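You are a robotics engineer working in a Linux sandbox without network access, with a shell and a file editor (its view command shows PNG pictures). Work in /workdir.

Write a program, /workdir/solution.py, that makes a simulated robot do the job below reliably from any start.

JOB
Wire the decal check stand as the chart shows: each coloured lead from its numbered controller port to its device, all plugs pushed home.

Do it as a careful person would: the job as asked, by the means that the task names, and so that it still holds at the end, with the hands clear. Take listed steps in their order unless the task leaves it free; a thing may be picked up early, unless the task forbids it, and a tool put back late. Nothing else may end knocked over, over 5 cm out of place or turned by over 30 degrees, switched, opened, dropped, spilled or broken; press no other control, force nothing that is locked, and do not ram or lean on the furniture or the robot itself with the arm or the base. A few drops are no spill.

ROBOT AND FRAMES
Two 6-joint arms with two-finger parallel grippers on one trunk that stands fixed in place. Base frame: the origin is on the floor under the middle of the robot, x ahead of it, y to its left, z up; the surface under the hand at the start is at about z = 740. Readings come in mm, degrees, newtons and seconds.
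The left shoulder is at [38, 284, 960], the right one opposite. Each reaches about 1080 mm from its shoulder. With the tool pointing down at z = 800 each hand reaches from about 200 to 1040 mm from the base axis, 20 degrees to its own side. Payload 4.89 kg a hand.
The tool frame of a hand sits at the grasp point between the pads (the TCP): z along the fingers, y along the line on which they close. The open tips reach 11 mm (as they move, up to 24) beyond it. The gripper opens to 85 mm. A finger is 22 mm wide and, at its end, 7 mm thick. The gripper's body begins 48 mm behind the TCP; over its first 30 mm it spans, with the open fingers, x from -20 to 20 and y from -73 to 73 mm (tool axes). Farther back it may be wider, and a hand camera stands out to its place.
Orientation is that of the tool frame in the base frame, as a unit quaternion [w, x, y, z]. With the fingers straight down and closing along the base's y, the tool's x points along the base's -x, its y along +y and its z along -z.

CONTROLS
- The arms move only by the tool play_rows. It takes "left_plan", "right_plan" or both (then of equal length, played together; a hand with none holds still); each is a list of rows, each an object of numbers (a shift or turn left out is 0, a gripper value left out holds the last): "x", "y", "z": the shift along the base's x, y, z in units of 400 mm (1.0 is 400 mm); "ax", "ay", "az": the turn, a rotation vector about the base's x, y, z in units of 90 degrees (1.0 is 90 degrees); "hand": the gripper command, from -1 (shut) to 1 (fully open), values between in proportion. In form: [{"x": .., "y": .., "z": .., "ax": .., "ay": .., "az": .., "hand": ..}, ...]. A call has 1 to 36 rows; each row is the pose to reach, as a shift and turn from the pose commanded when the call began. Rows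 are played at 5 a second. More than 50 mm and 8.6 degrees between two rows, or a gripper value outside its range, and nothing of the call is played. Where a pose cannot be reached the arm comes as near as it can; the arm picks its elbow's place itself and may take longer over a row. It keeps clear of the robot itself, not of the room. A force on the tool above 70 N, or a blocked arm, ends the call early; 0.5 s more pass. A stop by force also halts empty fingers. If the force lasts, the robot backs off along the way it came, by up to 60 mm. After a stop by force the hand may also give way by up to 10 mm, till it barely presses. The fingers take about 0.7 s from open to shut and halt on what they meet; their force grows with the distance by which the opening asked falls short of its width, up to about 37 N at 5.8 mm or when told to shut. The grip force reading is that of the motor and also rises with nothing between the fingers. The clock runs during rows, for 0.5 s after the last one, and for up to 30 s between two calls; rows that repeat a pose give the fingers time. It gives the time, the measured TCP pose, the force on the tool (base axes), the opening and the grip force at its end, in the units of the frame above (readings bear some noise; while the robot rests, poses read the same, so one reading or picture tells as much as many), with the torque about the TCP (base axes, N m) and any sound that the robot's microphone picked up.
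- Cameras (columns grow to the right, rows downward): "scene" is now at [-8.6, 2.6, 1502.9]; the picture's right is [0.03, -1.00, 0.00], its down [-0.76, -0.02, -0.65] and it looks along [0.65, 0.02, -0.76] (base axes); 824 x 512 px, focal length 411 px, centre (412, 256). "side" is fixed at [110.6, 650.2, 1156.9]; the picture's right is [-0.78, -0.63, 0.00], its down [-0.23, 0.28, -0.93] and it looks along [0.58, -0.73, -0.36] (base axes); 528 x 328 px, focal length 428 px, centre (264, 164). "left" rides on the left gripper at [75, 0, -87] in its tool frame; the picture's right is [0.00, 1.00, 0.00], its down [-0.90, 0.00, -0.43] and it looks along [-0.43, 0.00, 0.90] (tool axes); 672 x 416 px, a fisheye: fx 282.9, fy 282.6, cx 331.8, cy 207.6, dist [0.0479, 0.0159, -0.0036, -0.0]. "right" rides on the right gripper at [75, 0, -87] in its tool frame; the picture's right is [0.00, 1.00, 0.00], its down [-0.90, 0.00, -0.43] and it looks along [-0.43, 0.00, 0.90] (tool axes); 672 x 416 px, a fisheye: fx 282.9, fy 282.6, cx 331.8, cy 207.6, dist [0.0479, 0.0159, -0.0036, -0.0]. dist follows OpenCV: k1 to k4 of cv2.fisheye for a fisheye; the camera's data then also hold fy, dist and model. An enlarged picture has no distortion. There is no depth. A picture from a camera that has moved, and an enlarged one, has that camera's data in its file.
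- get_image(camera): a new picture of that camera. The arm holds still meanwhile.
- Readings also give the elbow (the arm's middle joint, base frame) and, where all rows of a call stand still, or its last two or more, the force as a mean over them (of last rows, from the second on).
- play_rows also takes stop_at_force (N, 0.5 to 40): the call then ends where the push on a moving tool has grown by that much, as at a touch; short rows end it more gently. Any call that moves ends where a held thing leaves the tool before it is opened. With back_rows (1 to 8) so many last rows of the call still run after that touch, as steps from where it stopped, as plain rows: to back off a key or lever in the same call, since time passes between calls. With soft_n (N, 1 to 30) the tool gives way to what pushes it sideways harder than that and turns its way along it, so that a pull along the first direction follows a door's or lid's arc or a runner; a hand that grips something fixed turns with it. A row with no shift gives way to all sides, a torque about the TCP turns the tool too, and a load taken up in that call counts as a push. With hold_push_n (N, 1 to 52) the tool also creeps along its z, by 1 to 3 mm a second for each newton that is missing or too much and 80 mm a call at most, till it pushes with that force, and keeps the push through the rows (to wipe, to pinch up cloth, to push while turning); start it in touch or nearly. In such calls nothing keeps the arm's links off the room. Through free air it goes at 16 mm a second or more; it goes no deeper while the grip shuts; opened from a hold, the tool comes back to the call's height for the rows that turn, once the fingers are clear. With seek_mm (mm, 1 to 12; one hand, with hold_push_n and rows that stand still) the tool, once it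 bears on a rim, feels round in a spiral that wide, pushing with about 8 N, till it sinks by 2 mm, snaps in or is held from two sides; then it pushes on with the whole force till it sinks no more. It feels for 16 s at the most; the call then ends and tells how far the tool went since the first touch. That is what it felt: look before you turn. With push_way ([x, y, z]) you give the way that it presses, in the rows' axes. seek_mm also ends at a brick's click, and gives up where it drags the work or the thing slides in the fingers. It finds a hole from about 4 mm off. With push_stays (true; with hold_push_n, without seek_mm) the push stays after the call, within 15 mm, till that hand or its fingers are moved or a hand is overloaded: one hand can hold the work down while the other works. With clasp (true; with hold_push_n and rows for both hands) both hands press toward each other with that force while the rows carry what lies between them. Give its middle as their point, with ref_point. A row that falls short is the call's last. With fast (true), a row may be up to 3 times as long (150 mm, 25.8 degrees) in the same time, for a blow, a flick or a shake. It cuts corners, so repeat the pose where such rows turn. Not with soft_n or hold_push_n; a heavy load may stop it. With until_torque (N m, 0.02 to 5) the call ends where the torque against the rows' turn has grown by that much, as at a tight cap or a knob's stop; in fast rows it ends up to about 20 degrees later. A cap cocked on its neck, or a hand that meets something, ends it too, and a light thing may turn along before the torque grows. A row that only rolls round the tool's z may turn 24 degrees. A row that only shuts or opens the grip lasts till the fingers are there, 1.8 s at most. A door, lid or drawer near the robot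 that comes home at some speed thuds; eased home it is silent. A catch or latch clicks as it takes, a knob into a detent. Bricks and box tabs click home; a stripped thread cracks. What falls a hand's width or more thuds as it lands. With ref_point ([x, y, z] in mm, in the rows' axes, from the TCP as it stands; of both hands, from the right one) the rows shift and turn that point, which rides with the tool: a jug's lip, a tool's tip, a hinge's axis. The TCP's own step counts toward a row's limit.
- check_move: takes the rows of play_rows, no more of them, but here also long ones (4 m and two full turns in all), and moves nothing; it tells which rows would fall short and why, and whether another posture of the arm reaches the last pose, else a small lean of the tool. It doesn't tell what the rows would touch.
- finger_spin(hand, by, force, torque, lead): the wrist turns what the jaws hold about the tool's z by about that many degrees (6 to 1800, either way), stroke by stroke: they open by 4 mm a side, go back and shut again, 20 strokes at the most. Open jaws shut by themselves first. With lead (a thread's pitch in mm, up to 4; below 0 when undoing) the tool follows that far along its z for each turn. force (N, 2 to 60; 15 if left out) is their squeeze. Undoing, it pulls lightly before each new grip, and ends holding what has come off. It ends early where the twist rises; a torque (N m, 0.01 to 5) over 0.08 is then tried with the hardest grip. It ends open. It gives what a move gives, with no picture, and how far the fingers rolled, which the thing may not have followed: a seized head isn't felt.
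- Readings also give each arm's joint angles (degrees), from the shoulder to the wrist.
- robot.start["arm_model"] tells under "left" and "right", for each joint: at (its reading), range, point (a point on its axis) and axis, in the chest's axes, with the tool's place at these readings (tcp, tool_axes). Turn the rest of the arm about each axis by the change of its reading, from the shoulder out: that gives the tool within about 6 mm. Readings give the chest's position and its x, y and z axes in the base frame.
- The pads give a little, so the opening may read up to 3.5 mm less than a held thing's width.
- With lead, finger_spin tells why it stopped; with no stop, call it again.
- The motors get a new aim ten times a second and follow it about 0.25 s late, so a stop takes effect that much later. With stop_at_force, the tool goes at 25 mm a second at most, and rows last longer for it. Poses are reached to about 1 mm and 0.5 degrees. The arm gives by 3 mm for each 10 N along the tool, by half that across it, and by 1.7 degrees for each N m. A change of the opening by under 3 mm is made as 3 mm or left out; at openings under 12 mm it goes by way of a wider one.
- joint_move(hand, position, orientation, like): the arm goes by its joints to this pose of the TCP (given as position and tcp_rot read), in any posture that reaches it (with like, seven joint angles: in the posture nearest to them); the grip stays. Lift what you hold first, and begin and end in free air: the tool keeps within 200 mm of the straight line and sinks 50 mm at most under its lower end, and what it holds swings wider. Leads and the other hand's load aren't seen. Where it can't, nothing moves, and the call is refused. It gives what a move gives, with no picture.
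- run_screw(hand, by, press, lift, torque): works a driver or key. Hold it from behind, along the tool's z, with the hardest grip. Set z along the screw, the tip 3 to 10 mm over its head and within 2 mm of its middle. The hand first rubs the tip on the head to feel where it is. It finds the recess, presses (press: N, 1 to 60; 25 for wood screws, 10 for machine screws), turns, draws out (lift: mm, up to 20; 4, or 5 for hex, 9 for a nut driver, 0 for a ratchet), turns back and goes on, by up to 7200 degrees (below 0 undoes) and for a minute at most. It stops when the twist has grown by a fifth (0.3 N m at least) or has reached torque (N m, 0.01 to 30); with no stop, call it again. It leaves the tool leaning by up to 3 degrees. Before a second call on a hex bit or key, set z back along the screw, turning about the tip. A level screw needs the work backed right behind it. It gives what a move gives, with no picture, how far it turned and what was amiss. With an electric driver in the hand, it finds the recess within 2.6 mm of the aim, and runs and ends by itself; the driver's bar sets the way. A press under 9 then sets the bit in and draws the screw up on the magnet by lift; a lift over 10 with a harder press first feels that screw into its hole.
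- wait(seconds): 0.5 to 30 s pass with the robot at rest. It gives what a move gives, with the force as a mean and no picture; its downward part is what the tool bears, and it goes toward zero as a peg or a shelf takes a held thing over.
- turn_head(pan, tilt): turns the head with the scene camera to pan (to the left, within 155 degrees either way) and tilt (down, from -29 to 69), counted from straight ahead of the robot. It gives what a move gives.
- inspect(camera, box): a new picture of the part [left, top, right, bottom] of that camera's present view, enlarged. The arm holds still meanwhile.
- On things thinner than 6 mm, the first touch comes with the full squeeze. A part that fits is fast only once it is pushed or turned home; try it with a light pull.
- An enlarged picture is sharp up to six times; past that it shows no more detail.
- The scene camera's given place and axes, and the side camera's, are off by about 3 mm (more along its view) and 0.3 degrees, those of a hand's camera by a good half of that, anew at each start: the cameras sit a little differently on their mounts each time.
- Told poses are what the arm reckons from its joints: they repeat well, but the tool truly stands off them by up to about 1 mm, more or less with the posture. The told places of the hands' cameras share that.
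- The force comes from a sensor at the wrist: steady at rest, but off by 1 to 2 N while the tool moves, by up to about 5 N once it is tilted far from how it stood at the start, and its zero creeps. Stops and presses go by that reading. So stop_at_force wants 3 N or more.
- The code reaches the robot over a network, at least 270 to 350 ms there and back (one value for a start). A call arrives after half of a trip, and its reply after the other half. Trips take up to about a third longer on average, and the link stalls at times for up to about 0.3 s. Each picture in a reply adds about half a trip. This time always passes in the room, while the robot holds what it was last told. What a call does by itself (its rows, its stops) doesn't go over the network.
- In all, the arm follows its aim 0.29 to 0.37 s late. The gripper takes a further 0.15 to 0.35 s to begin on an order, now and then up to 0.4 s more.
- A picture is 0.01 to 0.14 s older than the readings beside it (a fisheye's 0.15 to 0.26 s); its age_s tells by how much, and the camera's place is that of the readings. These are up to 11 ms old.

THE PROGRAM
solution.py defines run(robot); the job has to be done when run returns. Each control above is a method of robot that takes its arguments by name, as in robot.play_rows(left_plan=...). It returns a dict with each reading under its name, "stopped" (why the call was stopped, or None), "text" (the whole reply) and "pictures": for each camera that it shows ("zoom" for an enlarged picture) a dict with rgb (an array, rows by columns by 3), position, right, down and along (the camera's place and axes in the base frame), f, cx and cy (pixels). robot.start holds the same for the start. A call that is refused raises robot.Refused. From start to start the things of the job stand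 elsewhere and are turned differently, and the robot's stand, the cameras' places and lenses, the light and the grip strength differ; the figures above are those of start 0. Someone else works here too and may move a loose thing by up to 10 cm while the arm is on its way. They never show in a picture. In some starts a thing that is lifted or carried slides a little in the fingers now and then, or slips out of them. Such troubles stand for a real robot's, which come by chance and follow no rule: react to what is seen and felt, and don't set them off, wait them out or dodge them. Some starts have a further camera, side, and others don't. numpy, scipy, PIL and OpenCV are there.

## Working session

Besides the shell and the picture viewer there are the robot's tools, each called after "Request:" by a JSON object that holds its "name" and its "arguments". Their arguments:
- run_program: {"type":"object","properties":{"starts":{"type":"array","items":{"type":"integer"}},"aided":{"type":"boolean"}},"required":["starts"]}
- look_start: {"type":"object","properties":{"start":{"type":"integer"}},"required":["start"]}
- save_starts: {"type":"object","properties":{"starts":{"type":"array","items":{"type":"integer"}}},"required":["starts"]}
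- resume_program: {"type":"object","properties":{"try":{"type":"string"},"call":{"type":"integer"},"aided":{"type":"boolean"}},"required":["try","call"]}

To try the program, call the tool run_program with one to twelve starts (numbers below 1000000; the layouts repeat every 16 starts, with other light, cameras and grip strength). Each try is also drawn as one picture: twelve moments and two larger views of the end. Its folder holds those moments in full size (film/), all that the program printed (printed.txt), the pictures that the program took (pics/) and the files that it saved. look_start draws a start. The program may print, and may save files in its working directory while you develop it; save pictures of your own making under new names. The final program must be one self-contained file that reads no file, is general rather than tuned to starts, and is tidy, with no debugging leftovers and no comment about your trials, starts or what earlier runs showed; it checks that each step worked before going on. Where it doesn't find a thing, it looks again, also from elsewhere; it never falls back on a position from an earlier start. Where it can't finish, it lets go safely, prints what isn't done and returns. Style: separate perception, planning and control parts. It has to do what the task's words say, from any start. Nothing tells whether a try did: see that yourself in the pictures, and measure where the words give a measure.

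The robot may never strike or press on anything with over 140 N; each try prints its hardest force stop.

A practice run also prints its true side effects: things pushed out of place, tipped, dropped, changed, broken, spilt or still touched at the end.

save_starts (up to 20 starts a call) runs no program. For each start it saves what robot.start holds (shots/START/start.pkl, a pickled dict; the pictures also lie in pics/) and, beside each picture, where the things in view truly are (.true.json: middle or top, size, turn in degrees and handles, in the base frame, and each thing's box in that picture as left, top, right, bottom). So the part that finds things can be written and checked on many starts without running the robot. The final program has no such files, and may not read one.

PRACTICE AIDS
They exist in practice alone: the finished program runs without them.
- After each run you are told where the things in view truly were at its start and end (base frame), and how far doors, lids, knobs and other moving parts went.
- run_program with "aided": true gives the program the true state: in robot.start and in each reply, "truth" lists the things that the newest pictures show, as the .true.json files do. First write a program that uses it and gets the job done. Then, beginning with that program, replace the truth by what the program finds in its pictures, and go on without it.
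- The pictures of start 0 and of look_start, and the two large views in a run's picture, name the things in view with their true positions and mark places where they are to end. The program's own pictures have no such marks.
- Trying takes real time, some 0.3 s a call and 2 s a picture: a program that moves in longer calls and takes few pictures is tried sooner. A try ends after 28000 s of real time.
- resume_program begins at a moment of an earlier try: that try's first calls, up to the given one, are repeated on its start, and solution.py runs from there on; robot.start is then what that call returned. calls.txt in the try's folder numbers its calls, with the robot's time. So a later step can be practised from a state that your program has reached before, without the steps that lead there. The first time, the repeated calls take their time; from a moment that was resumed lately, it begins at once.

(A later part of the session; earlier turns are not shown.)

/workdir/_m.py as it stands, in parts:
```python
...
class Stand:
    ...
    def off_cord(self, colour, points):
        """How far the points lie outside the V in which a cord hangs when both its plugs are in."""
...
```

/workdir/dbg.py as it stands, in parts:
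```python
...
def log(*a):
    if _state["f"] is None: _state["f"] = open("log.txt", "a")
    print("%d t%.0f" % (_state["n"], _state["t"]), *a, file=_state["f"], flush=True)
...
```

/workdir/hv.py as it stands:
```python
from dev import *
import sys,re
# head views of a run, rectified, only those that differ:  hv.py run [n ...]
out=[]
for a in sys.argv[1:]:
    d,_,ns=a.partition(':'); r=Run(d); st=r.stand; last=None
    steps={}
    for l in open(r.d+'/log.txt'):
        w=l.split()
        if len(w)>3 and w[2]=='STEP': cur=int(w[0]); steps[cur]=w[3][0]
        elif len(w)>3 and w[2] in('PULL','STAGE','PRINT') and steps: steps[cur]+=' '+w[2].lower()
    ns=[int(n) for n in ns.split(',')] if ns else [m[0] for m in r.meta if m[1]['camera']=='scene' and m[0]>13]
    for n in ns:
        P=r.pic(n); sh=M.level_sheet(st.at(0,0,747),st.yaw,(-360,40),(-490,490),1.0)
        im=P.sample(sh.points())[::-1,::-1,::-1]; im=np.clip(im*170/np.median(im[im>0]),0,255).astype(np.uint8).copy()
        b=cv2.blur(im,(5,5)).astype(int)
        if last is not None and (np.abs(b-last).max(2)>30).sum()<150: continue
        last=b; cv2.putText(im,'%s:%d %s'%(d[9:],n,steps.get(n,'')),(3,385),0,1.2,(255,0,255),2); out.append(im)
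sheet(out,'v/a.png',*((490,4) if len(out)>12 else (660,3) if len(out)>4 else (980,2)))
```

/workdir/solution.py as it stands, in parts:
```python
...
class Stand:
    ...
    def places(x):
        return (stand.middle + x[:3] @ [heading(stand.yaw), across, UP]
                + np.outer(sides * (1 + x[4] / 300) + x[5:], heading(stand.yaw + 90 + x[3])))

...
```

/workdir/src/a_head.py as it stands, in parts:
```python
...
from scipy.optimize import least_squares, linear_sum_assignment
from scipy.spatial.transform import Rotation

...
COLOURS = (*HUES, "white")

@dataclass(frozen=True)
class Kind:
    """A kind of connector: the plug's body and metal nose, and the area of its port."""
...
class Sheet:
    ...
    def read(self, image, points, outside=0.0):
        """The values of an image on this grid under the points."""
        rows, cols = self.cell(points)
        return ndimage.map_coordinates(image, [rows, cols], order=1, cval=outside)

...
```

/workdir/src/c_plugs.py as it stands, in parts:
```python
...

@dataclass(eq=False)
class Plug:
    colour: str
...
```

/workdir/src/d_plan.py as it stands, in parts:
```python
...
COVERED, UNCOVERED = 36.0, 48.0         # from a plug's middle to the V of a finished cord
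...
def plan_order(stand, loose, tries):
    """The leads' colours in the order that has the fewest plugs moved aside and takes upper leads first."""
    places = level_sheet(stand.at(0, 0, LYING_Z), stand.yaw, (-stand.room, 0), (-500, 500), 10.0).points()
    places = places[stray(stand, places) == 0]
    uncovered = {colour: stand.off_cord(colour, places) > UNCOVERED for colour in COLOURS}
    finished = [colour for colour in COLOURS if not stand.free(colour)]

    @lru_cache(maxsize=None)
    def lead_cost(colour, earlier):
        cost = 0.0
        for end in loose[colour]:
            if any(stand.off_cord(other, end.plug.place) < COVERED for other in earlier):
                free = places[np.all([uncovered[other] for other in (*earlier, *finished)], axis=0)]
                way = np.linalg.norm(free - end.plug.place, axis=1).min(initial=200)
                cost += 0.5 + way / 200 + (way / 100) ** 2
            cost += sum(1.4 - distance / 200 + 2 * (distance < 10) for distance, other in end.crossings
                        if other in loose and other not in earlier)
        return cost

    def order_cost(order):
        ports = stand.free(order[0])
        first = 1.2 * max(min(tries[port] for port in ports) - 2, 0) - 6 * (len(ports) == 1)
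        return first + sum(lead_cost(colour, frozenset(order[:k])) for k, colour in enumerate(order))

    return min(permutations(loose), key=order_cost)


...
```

View /workdir/v/a.png

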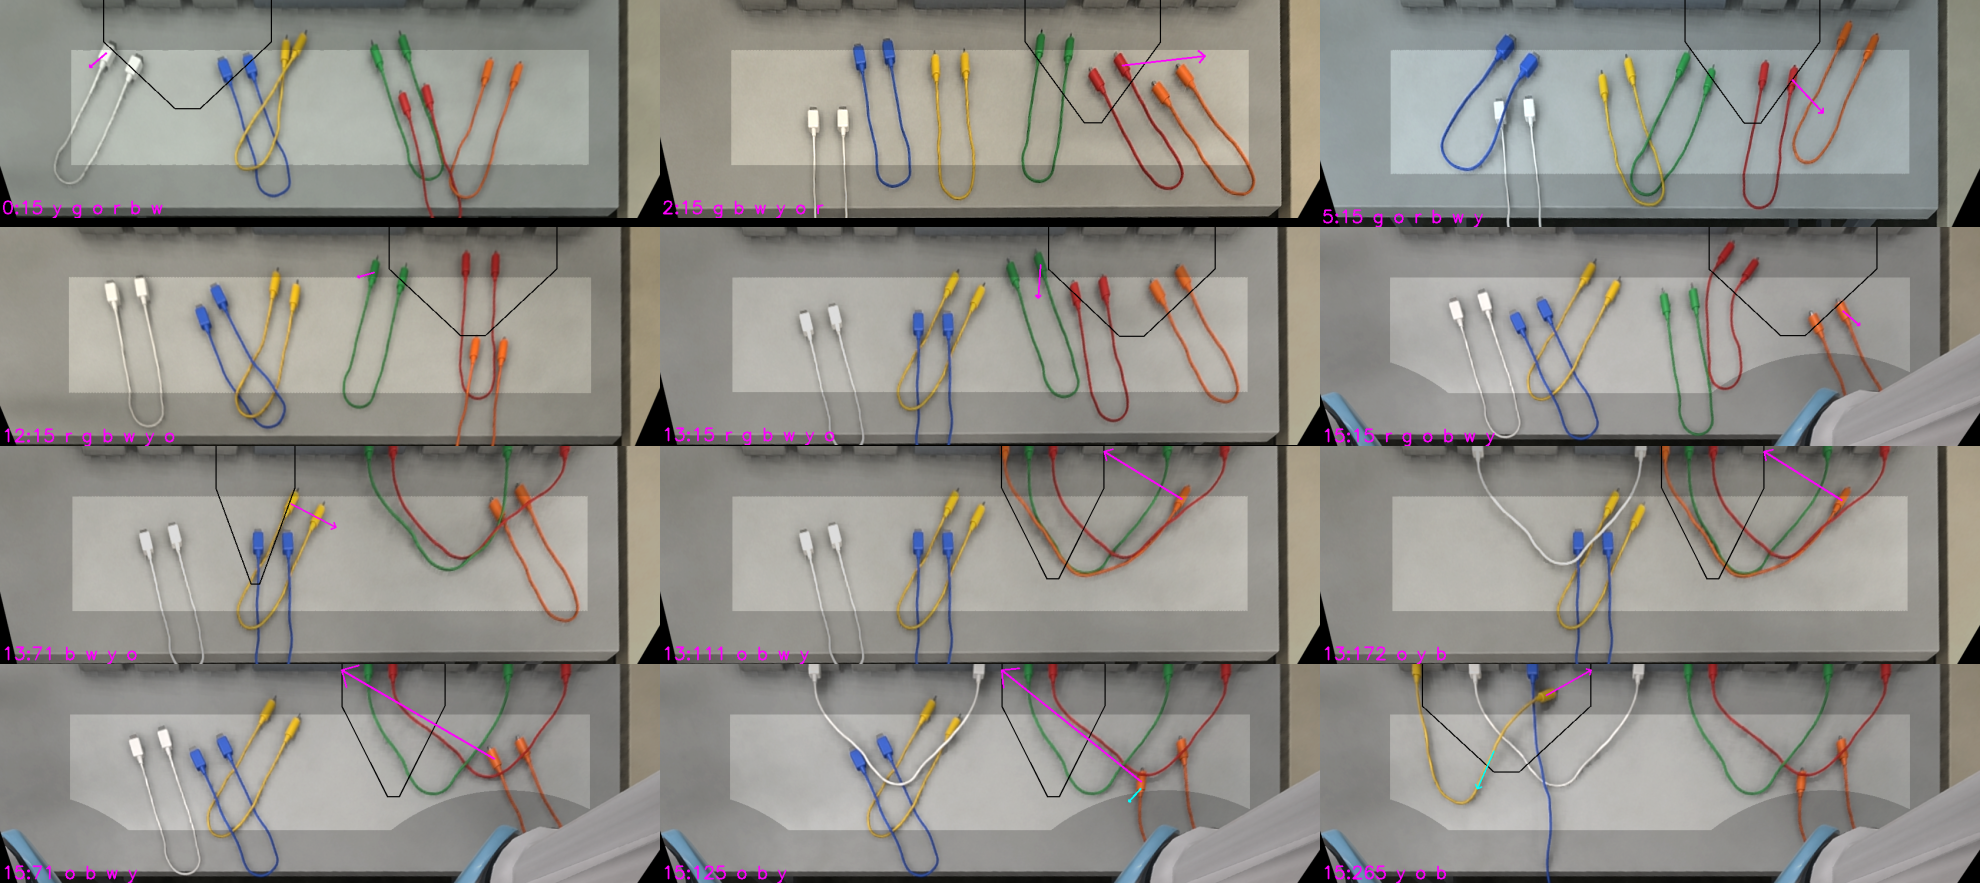

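```bash
cd /workdir; python3 - <<'E'
p='/workdir/src/d_plan.py'; s=open(p).read()
old=s[s.index('    finished = [colour for colour in COLOURS if not stand.free'):s.index('    return min(permutations')]
s=s.replace(old,'''    clear = {colour: cdist(places, np.vstack([np.vstack([end.plug.place, end.cord]) for end in ends])).min(1) > 26
             for colour, ends in loose.items()}
    finished = [colour for colour in COLOURS if not stand.free(colour)]
    covering = {end: {colour for colour in loose if stand.off_cord(colour, end.plug.place) < COVERED}
                for ends in loose.values() for end in ends}

    @lru_cache(maxsize=None)
    def moving_cost(end, earlier, lying):
        free = np.all([uncovered[c] for c in (*earlier, *finished)] + [clear[c] for c in lying - {end.plug.colour}], axis=0)
        way = np.linalg.norm(places[free] - end.plug.place, axis=1).min(initial=200)
        return 0.5 + way / 200 + (way / 100) ** 2

    def order_cost(order):
        ports = stand.free(order[0])
        cost = 1.2 * max(min(tries[port] for port in ports) - 2, 0) - 6 * (len(ports) == 1)
        for turn, colour in enumerate(order):
            for end in loose[colour]:
                moved_at = [k for k in range(turn) if order[k] in covering[end]]
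                if moved_at:
                    cost += moving_cost(end, frozenset(order[:turn]), frozenset(order[moved_at[0]:]))
                cost += sum(1.4 - distance / 200 + 2 * (distance < 10) for distance, other in end.crossings
                            if other in order[turn:])
        return cost

''')
open(p,'w').write(s)
p='/workdir/src/a_head.py'; s=open(p).read()
s=s.replace('from scipy.spatial.transform','from scipy.spatial.distance import cdist\nfrom scipy.spatial.transform')
open(p,'w').write(s)
p='/workdir/src/c_plugs.py'; s=open(p).read()
s=s.replace('@dataclass\nclass LooseEnd','@dataclass(eq=False)\nclass LooseEnd')
open(p,'w').write(s)
E
python3 t9.py 008_start{0,2,5,12,13,15}:0 && python3 mk.py && python3 -m pyflakes solution.py
```

```text
008_start0 15 [785. -70.] 2.4 0.3 y g o r b w | white rest c0.3 g1 0.0
008_start2 15 [ 885. -171.] 2.0 0.3 g b w y o r | red rest c1.5 g1 0.0
008_start5 15 [885. -70.] 2.0 0.3 r g o b w y | orange rest c0.5 g1 0.0
008_start12 15 [785.  30.] 2.1 0.3 r g o b w y | green rest c0.2 g1 0.0
008_start13 15 [ 835. -170.] 2.1 0.3 r b w y g o | green rest c0.8 g1 0.0
008_start15 15 [ 585. -119.] 2.0 0.3 r g o b w y | orange rest c0.4 g1 0.0
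python3.13: No module named pyflakes
```

Request:
{"name": "run_program", "arguments": {"starts": [0,1,2,3,4,6,7,9,10,11,13,15], "aided": true}}

```text
start 0: the program ran to its end; ended at 1270 s after 425 calls; force stops 0; side effects: none; picture: runs/011_start0/film.png
truly, at the start (base frame, mm): yellow lead middle [592.0, 38.0, 747.0]; yellow plug middle [706.0, 6.0, 748.0], turned 84.0 degrees; yellow plug middle [718.0, -19.0, 747.0], turned 62.0 degrees; white lead middle [573.0, 343.0, 743.0]; white plug middle [699.0, 309.0, 747.0], turned -116.0 degrees; white plug middle [677.0, 264.0, 747.0], turned -116.0 degrees; blue lead middle [554.0, 45.0, 743.0]; blue plug middle [672.0, 107.0, 747.0], turned -70.0 degrees; blue plug middle [679.0, 65.0, 747.0], turned -72.0 degrees; orange lead middle [546.0, -325.0, 744.0]; orange plug middle [672.0, -339.0, 747.0], turned -105.0 degrees; orange plug middle [665.0, -388.0, 747.0], turned -107.0 degrees; green lead middle [584.0, -217.0, 743.0]; green plug middle [700.0, -150.0, 747.0], turned -70.0 degrees; green plug middle [716.0, -197.0, 747.0], turned -71.0 degrees; red lead middle [499.0, -252.0, 744.0]
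truly, at the end (base frame, mm): yellow lead middle [665.0, 171.0, 754.0]; yellow plug middle [772.0, 315.0, 770.0], turned -90.0 degrees; yellow plug middle [771.0, 30.0, 770.0], turned -90.0 degrees; white lead middle [660.0, 84.0, 757.0]; white plug middle [769.0, 219.0, 770.0], turned -89.0 degrees; white plug middle [769.0, -50.0, 770.0], turned -91.0 degrees; blue lead middle [644.0, 59.0, 752.0]; blue plug middle [768.0, 125.0, 769.0], turned -91.0 degrees; blue plug middle [769.0, -10.0, 771.0], turned -91.0 degrees; orange lead middle [647.0, -184.0, 754.0]; orange plug middle [769.0, -90.0, 770.0], turned -90.0 degrees; orange plug middle [769.0, -265.0, 770.0], turned -90.0 degrees; green lead middle [682.0, -248.0, 761.0]; green plug middle [771.0, -130.0, 770.0], turned 90.0 degrees; green plug middle [771.0, -360.0, 770.0], turned 90.0 degrees; red lead middle [664.0, -311.0, 754.0]
Trying again: something lies in the fingers' way.
Trying again: the fingers stopped at 0.0 mm, which is not what they were to take.
All leads are plugged in.

start 1: the program ran to its end; ended at 781 s after 262 calls; force stops 0; side effects: none; picture: runs/011_start1/film.png
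truly, at the start (base frame, mm): yellow lead middle [631.0, -179.0, 743.0]; yellow plug middle [752.0, -125.0, 747.0], turned -77.0 degrees; yellow plug middle [764.0, -174.0, 747.0], turned -77.0 degrees; white lead middle [691.0, 211.0, 743.0]; white plug middle [823.0, 215.0, 747.0], turned -99.0 degrees; white plug middle [814.0, 165.0, 747.0], turned -99.0 degrees; blue lead middle [713.0, 91.0, 743.0]; blue plug middle [838.0, 53.0, 747.0], turned -118.0 degrees; blue plug middle [815.0, 9.0, 747.0], turned -118.0 degrees; orange lead middle [670.0, -539.0, 743.0]; orange plug middle [783.0, -472.0, 747.0], turned -70.0 degrees; orange plug middle [800.0, -520.0, 747.0], turned -70.0 degrees; green lead middle [661.0, -283.0, 743.0]; green plug middle [785.0, -236.0, 747.0], turned -80.0 degrees; green plug middle [796.0, -285.0, 747.0], turned -77.0 degrees; red lead middle [576.0, -271.0, 743.0]
truly, at the end (base frame, mm): yellow lead middle [765.0, 72.0, 756.0]; yellow plug middle [872.0, 215.0, 770.0], turned -90.0 degrees; yellow plug middle [871.0, -70.0, 770.0], turned -90.0 degrees; white lead middle [761.0, -17.0, 755.0]; white plug middle [869.0, 119.0, 770.0], turned -89.0 degrees; white plug middle [869.0, -150.0, 770.0], turned -91.0 degrees; blue lead middle [745.0, -33.0, 750.0]; blue plug middle [868.0, 25.0, 769.0], turned -91.0 degrees; blue plug middle [869.0, -110.0, 770.0], turned -90.0 degrees; orange lead middle [747.0, -277.0, 755.0]; orange plug middle [869.0, -190.0, 770.0], turned -90.0 degrees; orange plug middle [869.0, -365.0, 771.0], turned -91.0 degrees; green lead middle [754.0, -343.0, 752.0]; green plug middle [871.0, -230.0, 770.0], turned -90.0 degrees; green plug middle [871.0, -460.0, 770.0], turned -90.0 degrees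; red lead middle [765.0, -412.0, 755.0]
All leads are plugged in.

start 2: the program ran to its end; ended at 776 s after 266 calls; force stops 0; side effects: none; picture: runs/011_start2/film.png
truly, at the start (base frame, mm): yellow lead middle [652.0, -111.0, 743.0]; yellow plug middle [781.0, -77.0, 747.0], turned -86.0 degrees; yellow plug middle [784.0, -128.0, 747.0], turned -86.0 degrees; white lead middle [559.0, 104.0, 740.0]; white plug middle [687.0, 130.0, 747.0], turned -89.0 degrees; white plug middle [688.0, 80.0, 747.0], turned -89.0 degrees; blue lead middle [673.0, 4.0, 743.0]; blue plug middle [795.0, 51.0, 747.0], turned -80.0 degrees; blue plug middle [804.0, 2.0, 747.0], turned -80.0 degrees; orange lead middle [643.0, -556.0, 743.0]; orange plug middle [733.0, -460.0, 747.0], turned -54.0 degrees; orange plug middle [762.0, -501.0, 747.0], turned -54.0 degrees; green lead middle [682.0, -263.0, 743.0]; green plug middle [816.0, -255.0, 747.0], turned -97.0 degrees; green plug middle [809.0, -305.0, 747.0], turned -97.0 degrees; red lead middle [657.0, -438.0, 743.0]
truly, at the end (base frame, mm): yellow lead middle [764.0, 72.0, 756.0]; yellow plug middle [871.0, 215.0, 770.0], turned -90.0 degrees; yellow plug middle [871.0, -70.0, 770.0], turned -90.0 degrees; white lead middle [760.0, -19.0, 756.0]; white plug middle [868.0, 119.0, 770.0], turned -87.0 degrees; white plug middle [869.0, -150.0, 770.0], turned -90.0 degrees; blue lead middle [745.0, -32.0, 752.0]; blue plug middle [869.0, 25.0, 770.0], turned -90.0 degrees; blue plug middle [869.0, -110.0, 770.0], turned -91.0 degrees; orange lead middle [747.0, -277.0, 754.0]; orange plug middle [869.0, -190.0, 770.0], turned -90.0 degrees; orange plug middle [869.0, -365.0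, 771.0], turned -90.0 degrees; green lead middle [754.0, -345.0, 752.0]; green plug middle [871.0, -230.0, 770.0], turned -90.0 degrees; green plug middle [871.0, -460.0, 770.0], turned -90.0 degrees; red lead middle [765.0, -412.0, 756.0]
Trying again: something hangs on the fingers.
All leads are plugged in.

start 3: the program ran to its end; ended at 679 s after 240 calls; force stops 0; side effects: none; picture: runs/011_start3/film.png
truly, at the start (base frame, mm): yellow lead middle [635.0, -79.0, 743.0]; yellow plug middle [765.0, -49.0, 747.0], turned -88.0 degrees; yellow plug middle [767.0, -99.0, 747.0], turned -88.0 degrees; white lead middle [568.0, 146.0, 744.0]; white plug middle [677.0, 221.0, 747.0], turned -65.0 degrees; white plug middle [695.0, 175.0, 747.0], turned -68.0 degrees; blue lead middle [661.0, 102.0, 743.0]; blue plug middle [782.0, 59.0, 747.0], turned -119.0 degrees; blue plug middle [761.0, 13.0, 747.0], turned -120.0 degrees; orange lead middle [541.0, -362.0, 742.0]; orange plug middle [672.0, -371.0, 747.0], turned -105.0 degrees; orange plug middle [659.0, -419.0, 747.0], turned -105.0 degrees; green lead middle [650.0, -164.0, 743.0]; green plug middle [781.0, -134.0, 747.0], turned -88.0 degrees; green plug middle [783.0, -184.0, 747.0], turned -88.0 degrees; red lead middle [599.0, -257.0, 743.0]
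truly, at the end (base frame, mm): yellow lead middle [715.0, 122.0, 756.0]; yellow plug middle [821.0, 265.0, 770.0], turned -90.0 degrees; yellow plug middle [821.0, -20.0, 770.0], turned -90.0 degrees; white lead middle [711.0, 33.0, 756.0]; white plug middle [819.0, 169.0, 771.0], turned -89.0 degrees; white plug middle [819.0, -100.0, 770.0], turned -91.0 degrees; blue lead middle [695.0, 16.0, 752.0]; blue plug middle [819.0, 75.0, 770.0], turned -90.0 degrees; blue plug middle [819.0, -60.0, 770.0], turned -91.0 degrees; orange lead middle [697.0, -227.0, 755.0]; orange plug middle [819.0, -140.0, 770.0], turned -90.0 degrees; orange plug middle [819.0, -315.0, 770.0], turned -90.0 degrees; green lead middle [704.0, -296.0, 754.0]; green plug middle [821.0, -180.0, 770.0], turned -90.0 degrees; green plug middle [821.0, -410.0, 770.0], turned -90.0 degrees; red lead middle [715.0, -362.0, 754.0]
All leads are plugged in.

start 4: the program ran to its end; ended at 1740 s after 590 calls; force stops 0; side effects: none; picture: runs/011_start4/film.png
truly, at the start (base frame, mm): yellow lead middle [670.0, 65.0, 744.0]; yellow plug middle [806.0, 86.0, 747.0], turned -92.0 degrees; yellow plug middle [796.0, 35.0, 747.0], turned -90.0 degrees; white lead middle [694.0, 361.0, 743.0]; white plug middle [823.0, 338.0, 747.0], turned -111.0 degrees; white plug middle [805.0, 291.0, 747.0], turned -111.0 degrees; blue lead middle [633.0, 82.0, 745.0]; blue plug middle [710.0, 176.0, 747.0], turned -60.0 degrees; blue plug middle [762.0, 137.0, 747.0], turned -64.0 degrees; orange lead middle [699.0, -390.0, 743.0]; orange plug middle [809.0, -319.0, 747.0], turned -68.0 degrees; orange plug middle [828.0, -366.0, 747.0], turned -68.0 degrees; green lead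 middle [697.0, -133.0, 743.0]; green plug middle [812.0, -66.0, 747.0], turned -70.0 degrees; green plug middle [829.0, -113.0, 747.0], turned -70.0 degrees; red lead middle [692.0, -258.0, 743.0]
truly, at the end (base frame, mm): yellow lead middle [658.0, 91.0, 744.0]; yellow plug middle [754.0, 7.0, 747.0], turned -134.0 degrees; yellow plug middle [748.0, -7.0, 747.0], turned -134.0 degrees; white lead middle [720.0, 306.0, 748.0]; white plug middle [869.0, 270.0, 770.0], turned -91.0 degrees; white plug middle [767.0, 206.0, 747.0], turned -120.0 degrees; blue lead middle [745.0, 93.0, 756.0]; blue plug middle [869.0, 175.0, 770.0], turned -90.0 degrees; blue plug middle [869.0, 40.0, 770.0], turned -90.0 degrees; orange lead middle [747.0, -127.0, 755.0]; orange plug middle [869.0, -40.0, 770.0], turned -90.0 degrees; orange plug middle [869.0, -215.0, 770.0], turned -90.0 degrees; green lead middle [754.0, -195.0, 754.0]; green plug middle [871.0, -80.0, 770.0], turned -90.0 degrees; green plug middle [871.0, -310.0, 770.0], turned -90.0 degrees; red lead middle [765.0, -262.0, 754.0]
Not done: yellow at controller port 1, white at controller port 3, yellow at device 1 from the left.

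start 6: the program ran to its end; ended at 719 s after 241 calls; force stops 0; side effects: none; picture: runs/011_start6/film.png
truly, at the start (base frame, mm): yellow lead middle [623.0, 40.0, 743.0]; yellow plug middle [741.0, 102.0, 747.0], turned -73.0 degrees; yellow plug middle [755.0, 54.0, 747.0], turned -73.0 degrees; white lead middle [546.0, 320.0, 742.0]; white plug middle [677.0, 327.0, 747.0], turned -97.0 degrees; white plug middle [670.0, 278.0, 747.0], turned -97.0 degrees; blue lead middle [659.0, 168.0, 743.0]; blue plug middle [780.0, 219.0, 747.0], turned -78.0 degrees; blue plug middle [790.0, 170.0, 747.0], turned -78.0 degrees; orange lead middle [599.0, -292.0, 743.0]; orange plug middle [729.0, -347.0, 747.0], turned -115.0 degrees; orange plug middle [682.0, -377.0, 747.0], turned -119.0 degrees; green lead middle [579.0, -67.0, 743.0]; green plug middle [703.0, -18.0, 747.0], turned -79.0 degrees; green plug middle [712.0, -66.0, 747.0], turned -79.0 degrees; red lead middle [616.0, -238.0, 744.0]
truly, at the end (base frame, mm): yellow lead middle [715.0, 222.0, 756.0]; yellow plug middle [821.0, 365.0, 770.0], turned -90.0 degrees; yellow plug middle [821.0, 80.0, 770.0], turned -90.0 degrees; white lead middle [711.0, 134.0, 756.0]; white plug middle [819.0, 270.0, 770.0], turned -90.0 degrees; white plug middle [819.0, 1.0, 770.0], turned -92.0 degrees; blue lead middle [695.0, 115.0, 752.0]; blue plug middle [819.0, 174.0, 771.0], turned -89.0 degrees; blue plug middle [819.0, 40.0, 770.0], turned -91.0 degrees; orange lead middle [710.0, -127.0, 757.0]; orange plug middle [819.0, -215.0, 771.0], turned -91.0 degrees; orange plug middle [819.0, -40.0, 771.0], turned -89.0 degrees; green lead middle [704.0, -196.0, 754.0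]; green plug middle [821.0, -80.0, 770.0], turned -90.0 degrees; green plug middle [821.0, -310.0, 770.0], turned -90.0 degrees; red lead middle [714.0, -262.0, 754.0]
All leads are plugged in.

start 7: the program ran to its end; ended at 732 s after 252 calls; force stops 0; side effects: none; picture: runs/011_start7/film.png
truly, at the start (base frame, mm): yellow lead middle [610.0, -46.0, 743.0]; yellow plug middle [736.0, -3.0, 747.0], turned -82.0 degrees; yellow plug middle [743.0, -53.0, 747.0], turned -82.0 degrees; white lead middle [633.0, 256.0, 743.0]; white plug middle [743.0, 327.0, 747.0], turned -68.0 degrees; white plug middle [762.0, 280.0, 747.0], turned -68.0 degrees; blue lead middle [657.0, 111.0, 743.0]; blue plug middle [767.0, 183.0, 747.0], turned -68.0 degrees; blue plug middle [786.0, 136.0, 747.0], turned -68.0 degrees; orange lead middle [593.0, -423.0, 743.0]; orange plug middle [692.0, -337.0, 747.0], turned -60.0 degrees; orange plug middle [717.0, -380.0, 747.0], turned -60.0 degrees; green lead middle [662.0, -205.0, 743.0]; green plug middle [751.0, -105.0, 747.0], turned -53.0 degrees; green plug middle [781.0, -145.0, 747.0], turned -53.0 degrees; red lead middle [631.0, -320.0, 743.0]
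truly, at the end (base frame, mm): yellow lead middle [714.0, 172.0, 756.0]; yellow plug middle [822.0, 315.0, 770.0], turned -90.0 degrees; yellow plug middle [821.0, 30.0, 770.0], turned -90.0 degrees; white lead middle [711.0, 83.0, 756.0]; white plug middle [819.0, 220.0, 770.0], turned -90.0 degrees; white plug middle [819.0, -50.0, 770.0], turned -91.0 degrees; blue lead middle [695.0, 66.0, 752.0]; blue plug middle [819.0, 125.0, 770.0], turned -91.0 degrees; blue plug middle [819.0, -10.0, 770.0], turned -90.0 degrees; orange lead middle [697.0, -177.0, 755.0]; orange plug middle [819.0, -90.0, 770.0], turned -90.0 degrees; orange plug middle [819.0, -265.0, 770.0], turned -90.0 degrees; green lead middle [704.0, -245.0, 754.0]; green plug middle [821.0, -130.0, 770.0], turned -90.0 degrees; green plug middle [821.0, -360.0, 770.0], turned -90.0 degrees; red lead middle [715.0, -312.0, 754.0]
All leads are plugged in.

start 9: the program ran to its end; ended at 844 s after 289 calls; force stops 0; side effects: none; picture: runs/011_start9/film.png
truly, at the start (base frame, mm): yellow lead middle [555.0, -3.0, 743.0]; yellow plug middle [683.0, 36.0, 747.0], turned -84.0 degrees; yellow plug middle [688.0, -14.0, 747.0], turned -84.0 degrees; white lead middle [472.0, 291.0, 742.0]; white plug middle [602.0, 284.0, 747.0], turned -104.0 degrees; white plug middle [590.0, 236.0, 747.0], turned -104.0 degrees; blue lead middle [502.0, 157.0, 743.0]; blue plug middle [632.0, 164.0, 747.0], turned -98.0 degrees; blue plug middle [626.0, 115.0, 747.0], turned -98.0 degrees; orange lead middle [574.0, -315.0, 743.0]; orange plug middle [705.0, -307.0, 747.0], turned -98.0 degrees; orange plug middle [698.0, -357.0, 747.0], turned -98.0 degrees; green lead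 middle [594.0, -141.0, 743.0]; green plug middle [716.0, -84.0, 747.0], turned -74.0 degrees; green plug middle [727.0, -134.0, 747.0], turned -75.0 degrees; red lead middle [488.0, -132.0, 743.0]
truly, at the end (base frame, mm): yellow lead middle [665.0, 222.0, 756.0]; yellow plug middle [771.0, 365.0, 770.0], turned -90.0 degrees; yellow plug middle [772.0, 80.0, 770.0], turned -90.0 degrees; white lead middle [661.0, 135.0, 755.0]; white plug middle [769.0, 270.0, 770.0], turned -89.0 degrees; white plug middle [769.0, 0.0, 771.0], turned -91.0 degrees; blue lead middle [644.0, 112.0, 753.0]; blue plug middle [769.0, 175.0, 770.0], turned -90.0 degrees; blue plug middle [769.0, 40.0, 770.0], turned -91.0 degrees; orange lead middle [647.0, -127.0, 754.0]; orange plug middle [769.0, -40.0, 770.0], turned -90.0 degrees; orange plug middle [769.0, -215.0, 770.0], turned -90.0 degrees; green lead middle [654.0, -195.0, 752.0]; green plug middle [771.0, -80.0, 770.0], turned -90.0 degrees; green plug middle [771.0, -310.0, 770.0], turned -90.0 degrees; red lead middle [665.0, -263.0, 759.0]
Trying again: something lies in the fingers' way.
Trying again: something lies in the fingers' way.
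All leads are plugged in.

start 10: the program ran to its end; ended at 771 s after 262 calls; force stops 0; side effects: none; picture: runs/011_start10/film.png
truly, at the start (base frame, mm): yellow lead middle [604.0, -34.0, 743.0]; yellow plug middle [735.0, -9.0, 747.0], turned -90.0 degrees; yellow plug middle [735.0, -59.0, 747.0], turned -90.0 degrees; white lead middle [514.0, 307.0, 743.0]; white plug middle [645.0, 298.0, 747.0], turned -105.0 degrees; white plug middle [632.0, 250.0, 747.0], turned -105.0 degrees; blue lead middle [565.0, 141.0, 743.0]; blue plug middle [695.0, 154.0, 747.0], turned -95.0 degrees; blue plug middle [691.0, 105.0, 747.0], turned -95.0 degrees; orange lead middle [476.0, -411.0, 742.0]; orange plug middle [573.0, -323.0, 747.0], turned -59.0 degrees; orange plug middle [599.0, -366.0, 747.0], turned -59.0 degrees; green lead middle [525.0, -126.0, 743.0]; green plug middle [647.0, -72.0, 747.0], turned -77.0 degrees; green plug middle [658.0, -121.0, 747.0], turned -77.0 degrees; red lead middle [611.0, -221.0, 743.0]
truly, at the end (base frame, mm): yellow lead middle [665.0, 171.0, 754.0]; yellow plug middle [772.0, 315.0, 770.0], turned -90.0 degrees; yellow plug middle [771.0, 30.0, 770.0], turned -90.0 degrees; white lead middle [660.0, 86.0, 757.0]; white plug middle [769.0, 220.0, 770.0], turned -90.0 degrees; white plug middle [768.0, -49.0, 771.0], turned -92.0 degrees; blue lead middle [644.0, 60.0, 752.0]; blue plug middle [769.0, 125.0, 770.0], turned -90.0 degrees; blue plug middle [769.0, -10.0, 770.0], turned -92.0 degrees; orange lead middle [647.0, -180.0, 754.0]; orange plug middle [769.0, -90.0, 770.0], turned -90.0 degrees; orange plug middle [769.0, -265.0, 770.0], turned -90.0 degrees; green lead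 middle [654.0, -245.0, 753.0]; green plug middle [771.0, -130.0, 770.0], turned -90.0 degrees; green plug middle [771.0, -360.0, 770.0], turned -90.0 degrees; red lead middle [665.0, -312.0, 753.0]
All leads are plugged in.

start 11: the program ran to its end; ended at 925 s after 306 calls; force stops 0; side effects: none; picture: runs/011_start11/film.png
truly, at the start (base frame, mm): yellow lead middle [596.0, -102.0, 743.0]; yellow plug middle [729.0, -91.0, 747.0], turned -96.0 degrees; yellow plug middle [724.0, -141.0, 747.0], turned -96.0 degrees; white lead middle [651.0, 201.0, 743.0]; white plug middle [781.0, 214.0, 747.0], turned -95.0 degrees; white plug middle [777.0, 164.0, 747.0], turned -95.0 degrees; blue lead middle [652.0, 97.0, 743.0]; blue plug middle [773.0, 49.0, 747.0], turned -123.0 degrees; blue plug middle [746.0, 7.0, 747.0], turned -123.0 degrees; orange lead middle [653.0, -547.0, 743.0]; orange plug middle [744.0, -452.0, 747.0], turned -55.0 degrees; orange plug middle [773.0, -493.0, 747.0], turned -55.0 degrees; green lead middle [643.0, -248.0, 743.0]; green plug middle [775.0, -234.0, 747.0], turned -94.0 degrees; green plug middle [771.0, -284.0, 747.0], turned -94.0 degrees; red lead middle [595.0, -311.0, 743.0]
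truly, at the end (base frame, mm): yellow lead middle [715.0, 72.0, 755.0]; yellow plug middle [821.0, 215.0, 770.0], turned -90.0 degrees; yellow plug middle [821.0, -70.0, 770.0], turned -90.0 degrees; white lead middle [711.0, -17.0, 755.0]; white plug middle [819.0, 120.0, 770.0], turned -90.0 degrees; white plug middle [819.0, -150.0, 770.0], turned -91.0 degrees; blue lead middle [695.0, -33.0, 752.0]; blue plug middle [819.0, 25.0, 770.0], turned -90.0 degrees; blue plug middle [819.0, -110.0, 770.0], turned -91.0 degrees; orange lead middle [697.0, -276.0, 754.0]; orange plug middle [819.0, -190.0, 770.0], turned -90.0 degrees; orange plug middle [819.0, -365.0, 770.0], turned -90.0 degrees; green lead middle [704.0, -344.0, 753.0]; green plug middle [821.0, -230.0, 770.0], turned -90.0 degrees; green plug middle [821.0, -460.0, 770.0], turned -90.0 degrees; red lead middle [719.0, -424.0, 773.0]
All leads are plugged in.

start 13: the program ran to its end; ended at 981 s after 323 calls; force stops 0; side effects: none; picture: runs/011_start13/film.png
truly, at the start (base frame, mm): yellow lead middle [620.0, -68.0, 743.0]; yellow plug middle [748.0, -104.0, 747.0], turned -117.0 degrees; yellow plug middle [725.0, -149.0, 747.0], turned -117.0 degrees; white lead middle [558.0, 89.0, 743.0]; white plug middle [677.0, 143.0, 747.0], turned -76.0 degrees; white plug middle [689.0, 95.0, 747.0], turned -76.0 degrees; blue lead middle [548.0, -73.0, 743.0]; blue plug middle [677.0, -47.0, 747.0], turned -90.0 degrees; blue plug middle [676.0, -97.0, 747.0], turned -87.0 degrees; orange lead middle [631.0, -540.0, 743.0]; orange plug middle [732.0, -456.0, 747.0], turned -62.0 degrees; orange plug middle [756.0, -501.0, 747.0], turned -62.0 degrees; green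 lead middle [649.0, -275.0, 743.0]; green plug middle [765.0, -209.0, 747.0], turned -71.0 degrees; green plug middle [781.0, -256.0, 747.0], turned -71.0 degrees; red lead middle [606.0, -366.0, 743.0]
truly, at the end (base frame, mm): yellow lead middle [735.0, 50.0, 757.0]; yellow plug middle [821.0, 215.0, 770.0], turned -90.0 degrees; yellow plug middle [821.0, -70.0, 770.0], turned -90.0 degrees; white lead middle [717.0, -5.0, 758.0]; white plug middle [819.0, 120.0, 770.0], turned -90.0 degrees; white plug middle [819.0, -150.0, 770.0], turned -91.0 degrees; blue lead middle [704.0, -14.0, 753.0]; blue plug middle [819.0, 25.0, 770.0], turned -90.0 degrees; blue plug middle [819.0, -110.0, 770.0], turned -91.0 degrees; orange lead middle [697.0, -277.0, 754.0]; orange plug middle [819.0, -190.0, 770.0], turned -90.0 degrees; orange plug middle [819.0, -365.0, 770.0], turned -90.0 degrees; green lead middle [704.0, -344.0, 754.0]; green plug middle [821.0, -230.0, 770.0], turned -90.0 degrees; green plug middle [821.0, -460.0, 770.0], turned -90.0 degrees; red lead middle [715.0, -412.0, 754.0]
Trying again: the fingers stopped at 0.0 mm, which is not what they were to take.
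Trying again: the fingers stopped at 4.8 mm, which is not what they were to take.
Trying again: something lies in the fingers' way.
Trying again: something lies in the fingers' way.
All leads are plugged in.

start 15: the program ran to its end; ended at 791 s after 271 calls; force stops 0; side effects: none; picture: runs/011_start15/film.png
truly, at the start (base frame, mm): yellow lead middle [388.0, 28.0, 743.0]; yellow plug middle [516.0, -16.0, 747.0], turned -120.0 degrees; yellow plug middle [486.0, -58.0, 747.0], turned -118.0 degrees; white lead middle [333.0, 145.0, 743.0]; white plug middle [449.0, 206.0, 747.0], turned -73.0 degrees; white plug middle [463.0, 158.0, 747.0], turned -73.0 degrees; blue lead middle [325.0, 24.0, 744.0]; blue plug middle [430.0, 102.0, 747.0], turned -65.0 degrees; blue plug middle [452.0, 57.0, 747.0], turned -65.0 degrees; orange lead middle [324.0, -480.0, 743.0]; orange plug middle [430.0, -402.0, 747.0], turned -65.0 degrees; orange plug middle [451.0, -448.0, 747.0], turned -65.0 degrees; green lead middle [339.0, -192.0, 743.0]; green plug middle [465.0, -146.0, 747.0], turned -81.0 degrees; green plug middle [473.0, -195.0, 747.0], turned -81.0 degrees; red lead middle [416.0, -244.0, 743.0]
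truly, at the end (base frame, mm): yellow lead middle [491.0, 120.0, 761.0]; yellow plug middle [571.0, 265.0, 770.0], turned -89.0 degrees; yellow plug middle [571.0, -20.0, 770.0], turned 89.0 degrees; white lead middle [460.0, 35.0, 755.0]; white plug middle [569.0, 169.0, 770.0], turned -89.0 degrees; white plug middle [569.0, -99.0, 770.0], turned -93.0 degrees; blue lead middle [483.0, 65.0, 754.0]; blue plug middle [569.0, 75.0, 770.0], turned -90.0 degrees; blue plug middle [569.0, -59.0, 770.0], turned -92.0 degrees; orange lead middle [447.0, -226.0, 756.0]; orange plug middle [569.0, -140.0, 771.0], turned -90.0 degrees; orange plug middle [569.0, -314.0, 771.0], turned -92.0 degrees; green lead middle [454.0, -296.0, 754.0]; green plug middle [571.0, -180.0, 770.0], turned -90.0 degrees; green plug middle [571.0, -410.0, 770.0], turned -90.0 degrees; red lead middle [467.0, -368.0, 754.0]
All leads are plugged in.
```

```bash
cd /workdir; cat > lg.sh <<'E'
# lg.sh run [width] [filter]
grep -vE "   \. " runs/$1/log.txt | sed -E 's/([0-9]\.[0-9])[0-9]+/\1/g; s/ from the left//; s/controller //; s/ +/ /g; s/\[ /[/g; s/Trying again: //; s/ 747\. ?\]/]/; s/the commanded.*//; s/, which is not.*//; s/\. /  /g; s/ +/ /g' | awk '/ order /{o=""; for(i=4;i<=NF;i++)o=o substr($i,1,1); next} /STEP/{printf "\n%s ",o} /down/&&!/\[.* -[0-9]/{next} {if(!/STEP/){$2=""; if(!/PRINT|close|pinch/)$1=""}; printf "%s|",$0}' | sed -E 's/ +/ /g; s/ t[0-9]+ STEP//; s/ ?\| ?/|/g; s/\[[-0-9. ]*\] (-?[0-9]+ 0\.[0-9])\|grasp/\1|grasp/; s/held \[[^]]*\]/h/g; s/down \[[^]]* -?0\.[0-9]* ?\]\|//g' | grep -E "${3:-.}" | cut -c1-${2:-400}; echo
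E
bash lg.sh 011_start4 190 | tail -n +12 | head -32; python3 hv.py 011_start4
```

```text
bwy 143 yellow device 1 [805.1 84.4] -3 0.8 REST [-71.9 -68.1 0 ] 1.2|145 close 0 0.8|grasp True 0.0|width 13.9|
bwy 154 blue port 2 [760.8 135.8] 24 0.8|156 close 0 0.8|grasp True 0.0|width 18.2|h 0.2 -1.0|h 0.1 3.0|push True 0.9 -4|
bwy 168 blue device 3 [725.2 194.3] 33 0.7|170 close 0 0.8|grasp True 0.0|width 18.2|h 0.1 -3.0|h 0.1 2.0|push True 1.1 -5|
wy 182 white port 3 [806.9 290.4] -21 0.3 REST [0 -4 0.] 2.2|184 close 0 0.7|grasp True 0.0|width 18.2|
wy 193 white port 3 [807 286.3] -21 0.3 REST [0 -4 0.] 2.2|195 close 0 0.7|grasp True 0.0|width 18.2|
wy 204 white port 3 [806.9 281.6] -21 0.3 REST [0 -4 0.] 2.2|206 close 0 0.7|grasp True 0.0|width 18.2|
wy 215 white port 3 [807 277.7] -21 0.3 REST [0 -4 0.] 2.2|217 close 0 0.6|grasp True 0.0|width 18.2|
wy 226 white port 3 [807.9 273.3] -21 0.3 REST [0 -4 0.] 2.2|228 close 0 0.7|grasp True 0.0|width 18.2|
wy 237 white device 2 [825.3 337.4] -18 0.4|239 close -3 0.7|grasp True 0.0|width 18.2|h 0.2 0.0|h 0.2 -0.0|push True 1.0 -4|
wy 251 white port 3 [830.1 258.2] 15 0.5 REST [-32 -12.1 0 ] 2.4|253 close -3 0.7|grasp False 7.7|SHIFT 0 -29 [-21.2 -13.2 0 ] 0.7 1.0|width 7.9|slid [-0.6 -0.1 0.9] 7.9|
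wy 261 white port 3 [828.8 233.5] 3 0.4 REST [-40 -20.1 0 ] 2.4|263 close 0 0.7|grasp True 0.0|width 18.2|
wy 272 white port 3 [796.9 208.4] -3 0.4 REST [-24 4 0.] 2.3|274 close 0 0.6|grasp True 0.0|width 18.2|
wy 283 white port 3 [792.4 192.8] -21 0.3 REST [-8 20 0.] 2.3|285 close -3 0.7|grasp True 0.0|width 18.2|
wy 294 white port 3 [788.7 209.5] -21 0.3 REST [-0 4 0.] 2.2|296 close -3 0.7|grasp True 0.0|width 18.2|
wy 305 white port 3 [791.4 211.8] -21 0.3 REST [-0 4 0.] 2.2|307 close -3 0.7|grasp True 0.0|width 18.2|
wy 316 white port 3 [794.3 213.5] -21 0.3 REST [-0 4 0.] 2.2|318 close -3 0.7|grasp True 0.0|width 18.2|
wy 327 white port 3 [796.4 215.4] -21 0.3 REST [-0 4 0.] 2.2|329 close -3 0.7|grasp True 0.0|width 18.2|
wy 338 white port 3 [798.3 217.] -21 0.3 REST [-0 4 0.] 2.2|340 close 0 0.7|grasp True 0.0|width 18.2|
wy 349 white port 3 [800.2 217.6] -18 0.3 REST [-0 4 0.] 2.2|351 close -3 0.7|grasp True 0.0|width 18.2|
wy 360 white port 3 [801.5 220.1] -18 0.3 REST [-0 4 0.] 2.2|362 close 0 0.7|grasp True 0.0|width 18.2|
wy 371 white port 3 [804.6 221.3] -15 0.3 REST [-8 -4 0.] 2.2|373 close -3 0.7|grasp True 0.0|width 18.2|
wy 382 white port 3 [798.2 214.6] -18 0.4 REST [-0 4 0.] 2.2|384 close 0 0.7|grasp True 0.0|width 18.2|
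wy 393 white port 3 [799.6 217.3] -15 0.3 REST [-0 4 0.] 2.2|395 close 0 0.6|grasp True 0.0|width 18.2|
wy 404 white port 3 [801.3 219.3] -12 0.3 REST [-8 -4 0.] 2.2|406 close -3 0.6|grasp True 0.0|width 18.2|
wy 415 white port 3 [794.6 214.3] -15 0.3 REST [-0 4 0.] 2.2|417 close 0 0.7|grasp True 0.0|width 18.2|
wy 426 white port 3 [796.5 216.5] -12 0.3 REST [-0 4 0.] 2.2|428 close -3 0.7|grasp True 0.0|width 18.2|
wy 437 white port 3 [798.3 217.8] -15 0.3 REST [-0 4 0.] 2.2|439 close 0 0.7|grasp True 0.0|width 18.2|
wy 448 white port 3 [801.5 218.5] -15 0.3 REST [-0 4 0.] 2.2|450 close 0 0.7|grasp True 0.0|width 18.2|
wy 459 white port 3 [804.3 219.1] -15 0.3 REST [-8 4 0.] 2.2|461 close 0 0.7|grasp True 0.0|width 18.2|
wy 470 white port 3 [801.5 218.3] -15 0.3 REST [-8 -4 0.] 2.2|472 close 0 0.6|grasp True 0.0|width 18.2|
wy 481 white port 3 [794.2 213.] -15 0.3 REST [-0 4 0.] 2.2|483 close 0 0.7|grasp True 0.0|width 18.2|
wy 492 white port 3 [796.4 214.3] -15 0.3 REST [-0 4 0.] 2.2|494 close 0 0.7|grasp True 0.0|width 18.2|
```

```bash
cd /workdir; cat runs/011*/log.txt | grep -E " push " | awk '{print $3,$4,$6}' | sort | uniq -c; cat runs/011*/log.txt | grep -E "push False|astray|caught" | head -20; cat runs/011*/log.txt | grep " check " | awk '{print int($NF+10.5)-10}' | sort -n | uniq -c | tr '\n' ';'; for s in 0 2 9 13; do echo "== $s"; bash lg.sh 011_start$s 260 "PRINT|SHIFT"; done
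```

```text
      1 push False -3
      1 push False -9
      1 push False 0
      3 push True -1
      1 push True -2
     18 push True -3
     58 push True -4
     36 push True -5
     19 push True -6
      4 push True -7
      2 push True -8
286 t868 push False -2.5 -9
260 t830 push False -5.5 -3
209 t634 astray [-0.8 -0.7 -2.9]
87 t264 push False -3.3 0
93 t278 caught [-0.1 -0.3  0.3]
96 t285 caught [0.2 0.2 0.1]
99 t292 caught [ 0.2 -0.1  0.2]
      2 -2;     46 -1;     69 0;     15 1;== 0
ygorbw 59 yellow device 1 [705.7 -19.2] -3 0.6|61 close 0 0.8|grasp False 5.8|SHIFT 0 -29 [5.6 24.4 0 ] 2.7 4.3|width 11.8|slid [0.3 -0.3 0.6] 11.8|
rgobw 119 orange device 4 [629.7 -371.8] -18 0.8 REST [-24 -28 0.] 0.4|121 close 0 0.8|grasp True 0.1|down [-0.9 0.5 -3.9]|123 PRINT something lies in the fingers' way.|
orgbw 171 green port 5 [681.1 -134.4] 24 0.4 REST [-24 68 0.] 0.6|173 close 0 0.7|grasp False 4.9|SHIFT 0 14 [18 17.4 0 ] 0.0 0.3|width 14.1|slid [0.2 -0.4 -0.1] 14.1|
ogbw 267 orange device 4 [624.6 -334.8] -12 0.5|269 close 3 0.6|grasp False 2.4|SHIFT 0 14 [24.5 4.8 0 ] 0.5 0.9|width 0.0|272 PRINT the fingers stopped at 0.0 mm|
gbw 308 green port 5 [693.3 -123.1] 75 0.3|310 close 0 0.7|grasp False 1.0|SHIFT 0 -12 [10.6 -22.7 0 ] 0.0 0.7|width 14.1|slid [-0.8 -0.1 0.6] 14.1|
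bw 332 blue port 2 [651.5 35.8] 12 0.5|334 close 0 0.7|grasp False 8.5|SHIFT 3 -38 [-43.7 -24.2 0 ] 0.5 1.0|width 3.0|slid [0.5 -0.2 0 ] 3.0|
w 386 white device 2 [673.1 296.5] 66 0.3|388 close 3 0.6|grasp True 0.1|width 18.1|h 0.2 -2.0|h 0.2 1.0|push True -0.1 -4|check red device 6 0.7 -0.0|check green device 5 0.6 -0.5|check orange device 4 0.9 -0.5|check red port 6 0.8 -1.0|check green port 5 0.8

== 2
orbwy 76 orange port 4 [737.2 -461.] 33 0.8|78 close 3 0.9|grasp True 0.0|width 13.9|h 0.2 1.0|h 0.2 -1.0|push False -3.3 0|h 0.1 3.0|push True 1.2 -1|caught [-0.1 -0.3 0.3]|caught [0.2 0.2 0.1]|caught [0.2 -0.1 0.2]|101 PRINT something hangs on the fingers.|
y 228 yellow port 1 [722.4 -127.6] -78 0.7|230 close 0 0.8|grasp True 0.0|width 13.6|h 0.1 0.0|h 0.1 2.0|push True 0.6 -4|check red device 6 0.8 -1.5|check green device 5 0.6 -1.0|check orange device 4 0.9 -1.5|check red port 6 0.8 -1.0|check green port 5 0.8 

== 9
wyor 118 white port 3 [577.4 137.5] -36 0.3|120 close 0 0.5|grasp False 2.6|SHIFT 0 14 [24 -6.9 0 ] 0.0 0.4|width 18.0|slid [0.1 0.3 0.4] 18.0|
r 211 red device 6 [556.3 -12.] 3 0.6|213 close 0 0.7|grasp False 8.3|SHIFT 0 -29 [33.5 -10.2 0 ] 0.9 1.5|down [0.4 -0.4 -4.3]|215 PRINT something lies in the fingers' way.|
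r 219 red device 6 [560.3 6.2] 15 0.6|221 close 0 0.7|grasp False 8.4|SHIFT 5 -46 [-46 46 0.] 4.2 6.4|down [-0.3 -0.3 -3.7]|223 PRINT something lies in the fingers' way.|
r 227 red port 6 [559.1 -20.9] -6 0.8|229 close 0 0.8|grasp False 3.0|SHIFT 0 14 [24.9 -2.6 0 ] 0.1 0.3|width 13.9|slid [-0.6 -0.1 0.7] 13.9|
r 251 red device 6 [612.6 9.] 99 0.7|253 close 0 0.8|grasp True 0.0|width 13.7|h 0.1 -1.0|h 0.1 1.0|push True 1.4 -5|check red device 6 0.8 -0.5|check green device 5 0.6 -0.5|check orange device 4 0.9 -1.0|check red port 6 0.8 -1.0|check green port 5 0.8 -1.0|

== 13
y 199 yellow device 1 [726.3 -158.2] -48 0.5|201 close 0 0.7|grasp False 4.6|SHIFT 0 -29 [-59.4 8.4 0 ] 0.8 2.4|down [-0.5 -0.6 -1 ]|width 0.0|206 PRINT the fingers stopped at 0.0 mm|astray [-0.8 -0.7 -2.9]|
y 211 yellow device 1 [731.2 -160.3] -48 0.5|213 close -3 0.7|grasp False 5.8|SHIFT 5 -46 [-75.6 26 0 ] 2.7 5.1|down [-0.6 0.2 -1.3]|width 4.4|slid [-0.6 0.7 -0.5] 4.4|
y 223 yellow device 1 [638.7 -117.9] -69 0.4|225 close -6 0.3|grasp True 0.4|width 4.8|228 PRINT the fingers stopped at 4.8 mm|
y 232 yellow port 1 [630.6 -154.1] -90 0.4|234 close 0 0.6|grasp False 9.3|SHIFT 9 -62 [-82.8 35.2 0 ] 0.6 3.7|width 3.2|slid [-0.3 0.4 0.5] 3.2|
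y 242 yellow port 1 [538.3 -121.6] -114 0.5|244 close 0 0.7|grasp False 9.3|SHIFT 0 -27 [36 17.5 0 ] 4.5 5.8|down [-0.5 0.1 -9.2]|246 PRINT something lies in the fingers' way.|
y 250 yellow port 1 [539.2 -121.6] -114 0.5|252 close 0 0.6|grasp False 9.4|SHIFT 0 -27 [29.1 -7.3 0 ] 4.3 6.5|down [0.2 0.2 -9 ]|254 PRINT something lies in the fingers' way.|
y 258 yellow device 1 [525.5 -112.5] -120 0.5|260 close -3 0.7|grasp False 9.5|SHIFT 5 -46 [42.3 79.5 0 ] 4.4 6.1|down [-0.4 -0.3 -2.9]|width 3.2|slid [0.3 -0.6 0.4] 3.2|
y 284 yellow device 1 [527.4 -41.9] -165 0.8|286 close -3 0.8|grasp True 0.0|width 13.6|h 0.1 -0.0|h 0.1 2.0|push True 1.3 -4|check red device 6 0.8 -0.0|check green device 5 0.6 -0.0|check orange device 4 0.8 -0.5|check red port 6 0.8 -0.5|check green port 5 
```

```bash
cd /workdir; sed -i "s/elif len(w)>3 and w\[2\] in('PULL','STAGE','PRINT')/elif len(w)>3 and w[2] in('SHIFT','PRINT')/; s/steps\[cur\]=w\[3\]\[0\]/steps[cur]=w[3][0]+' rest'*('REST' in l)/" hv.py; python3 hv.py 011_start0
```

```text
(no output)
```

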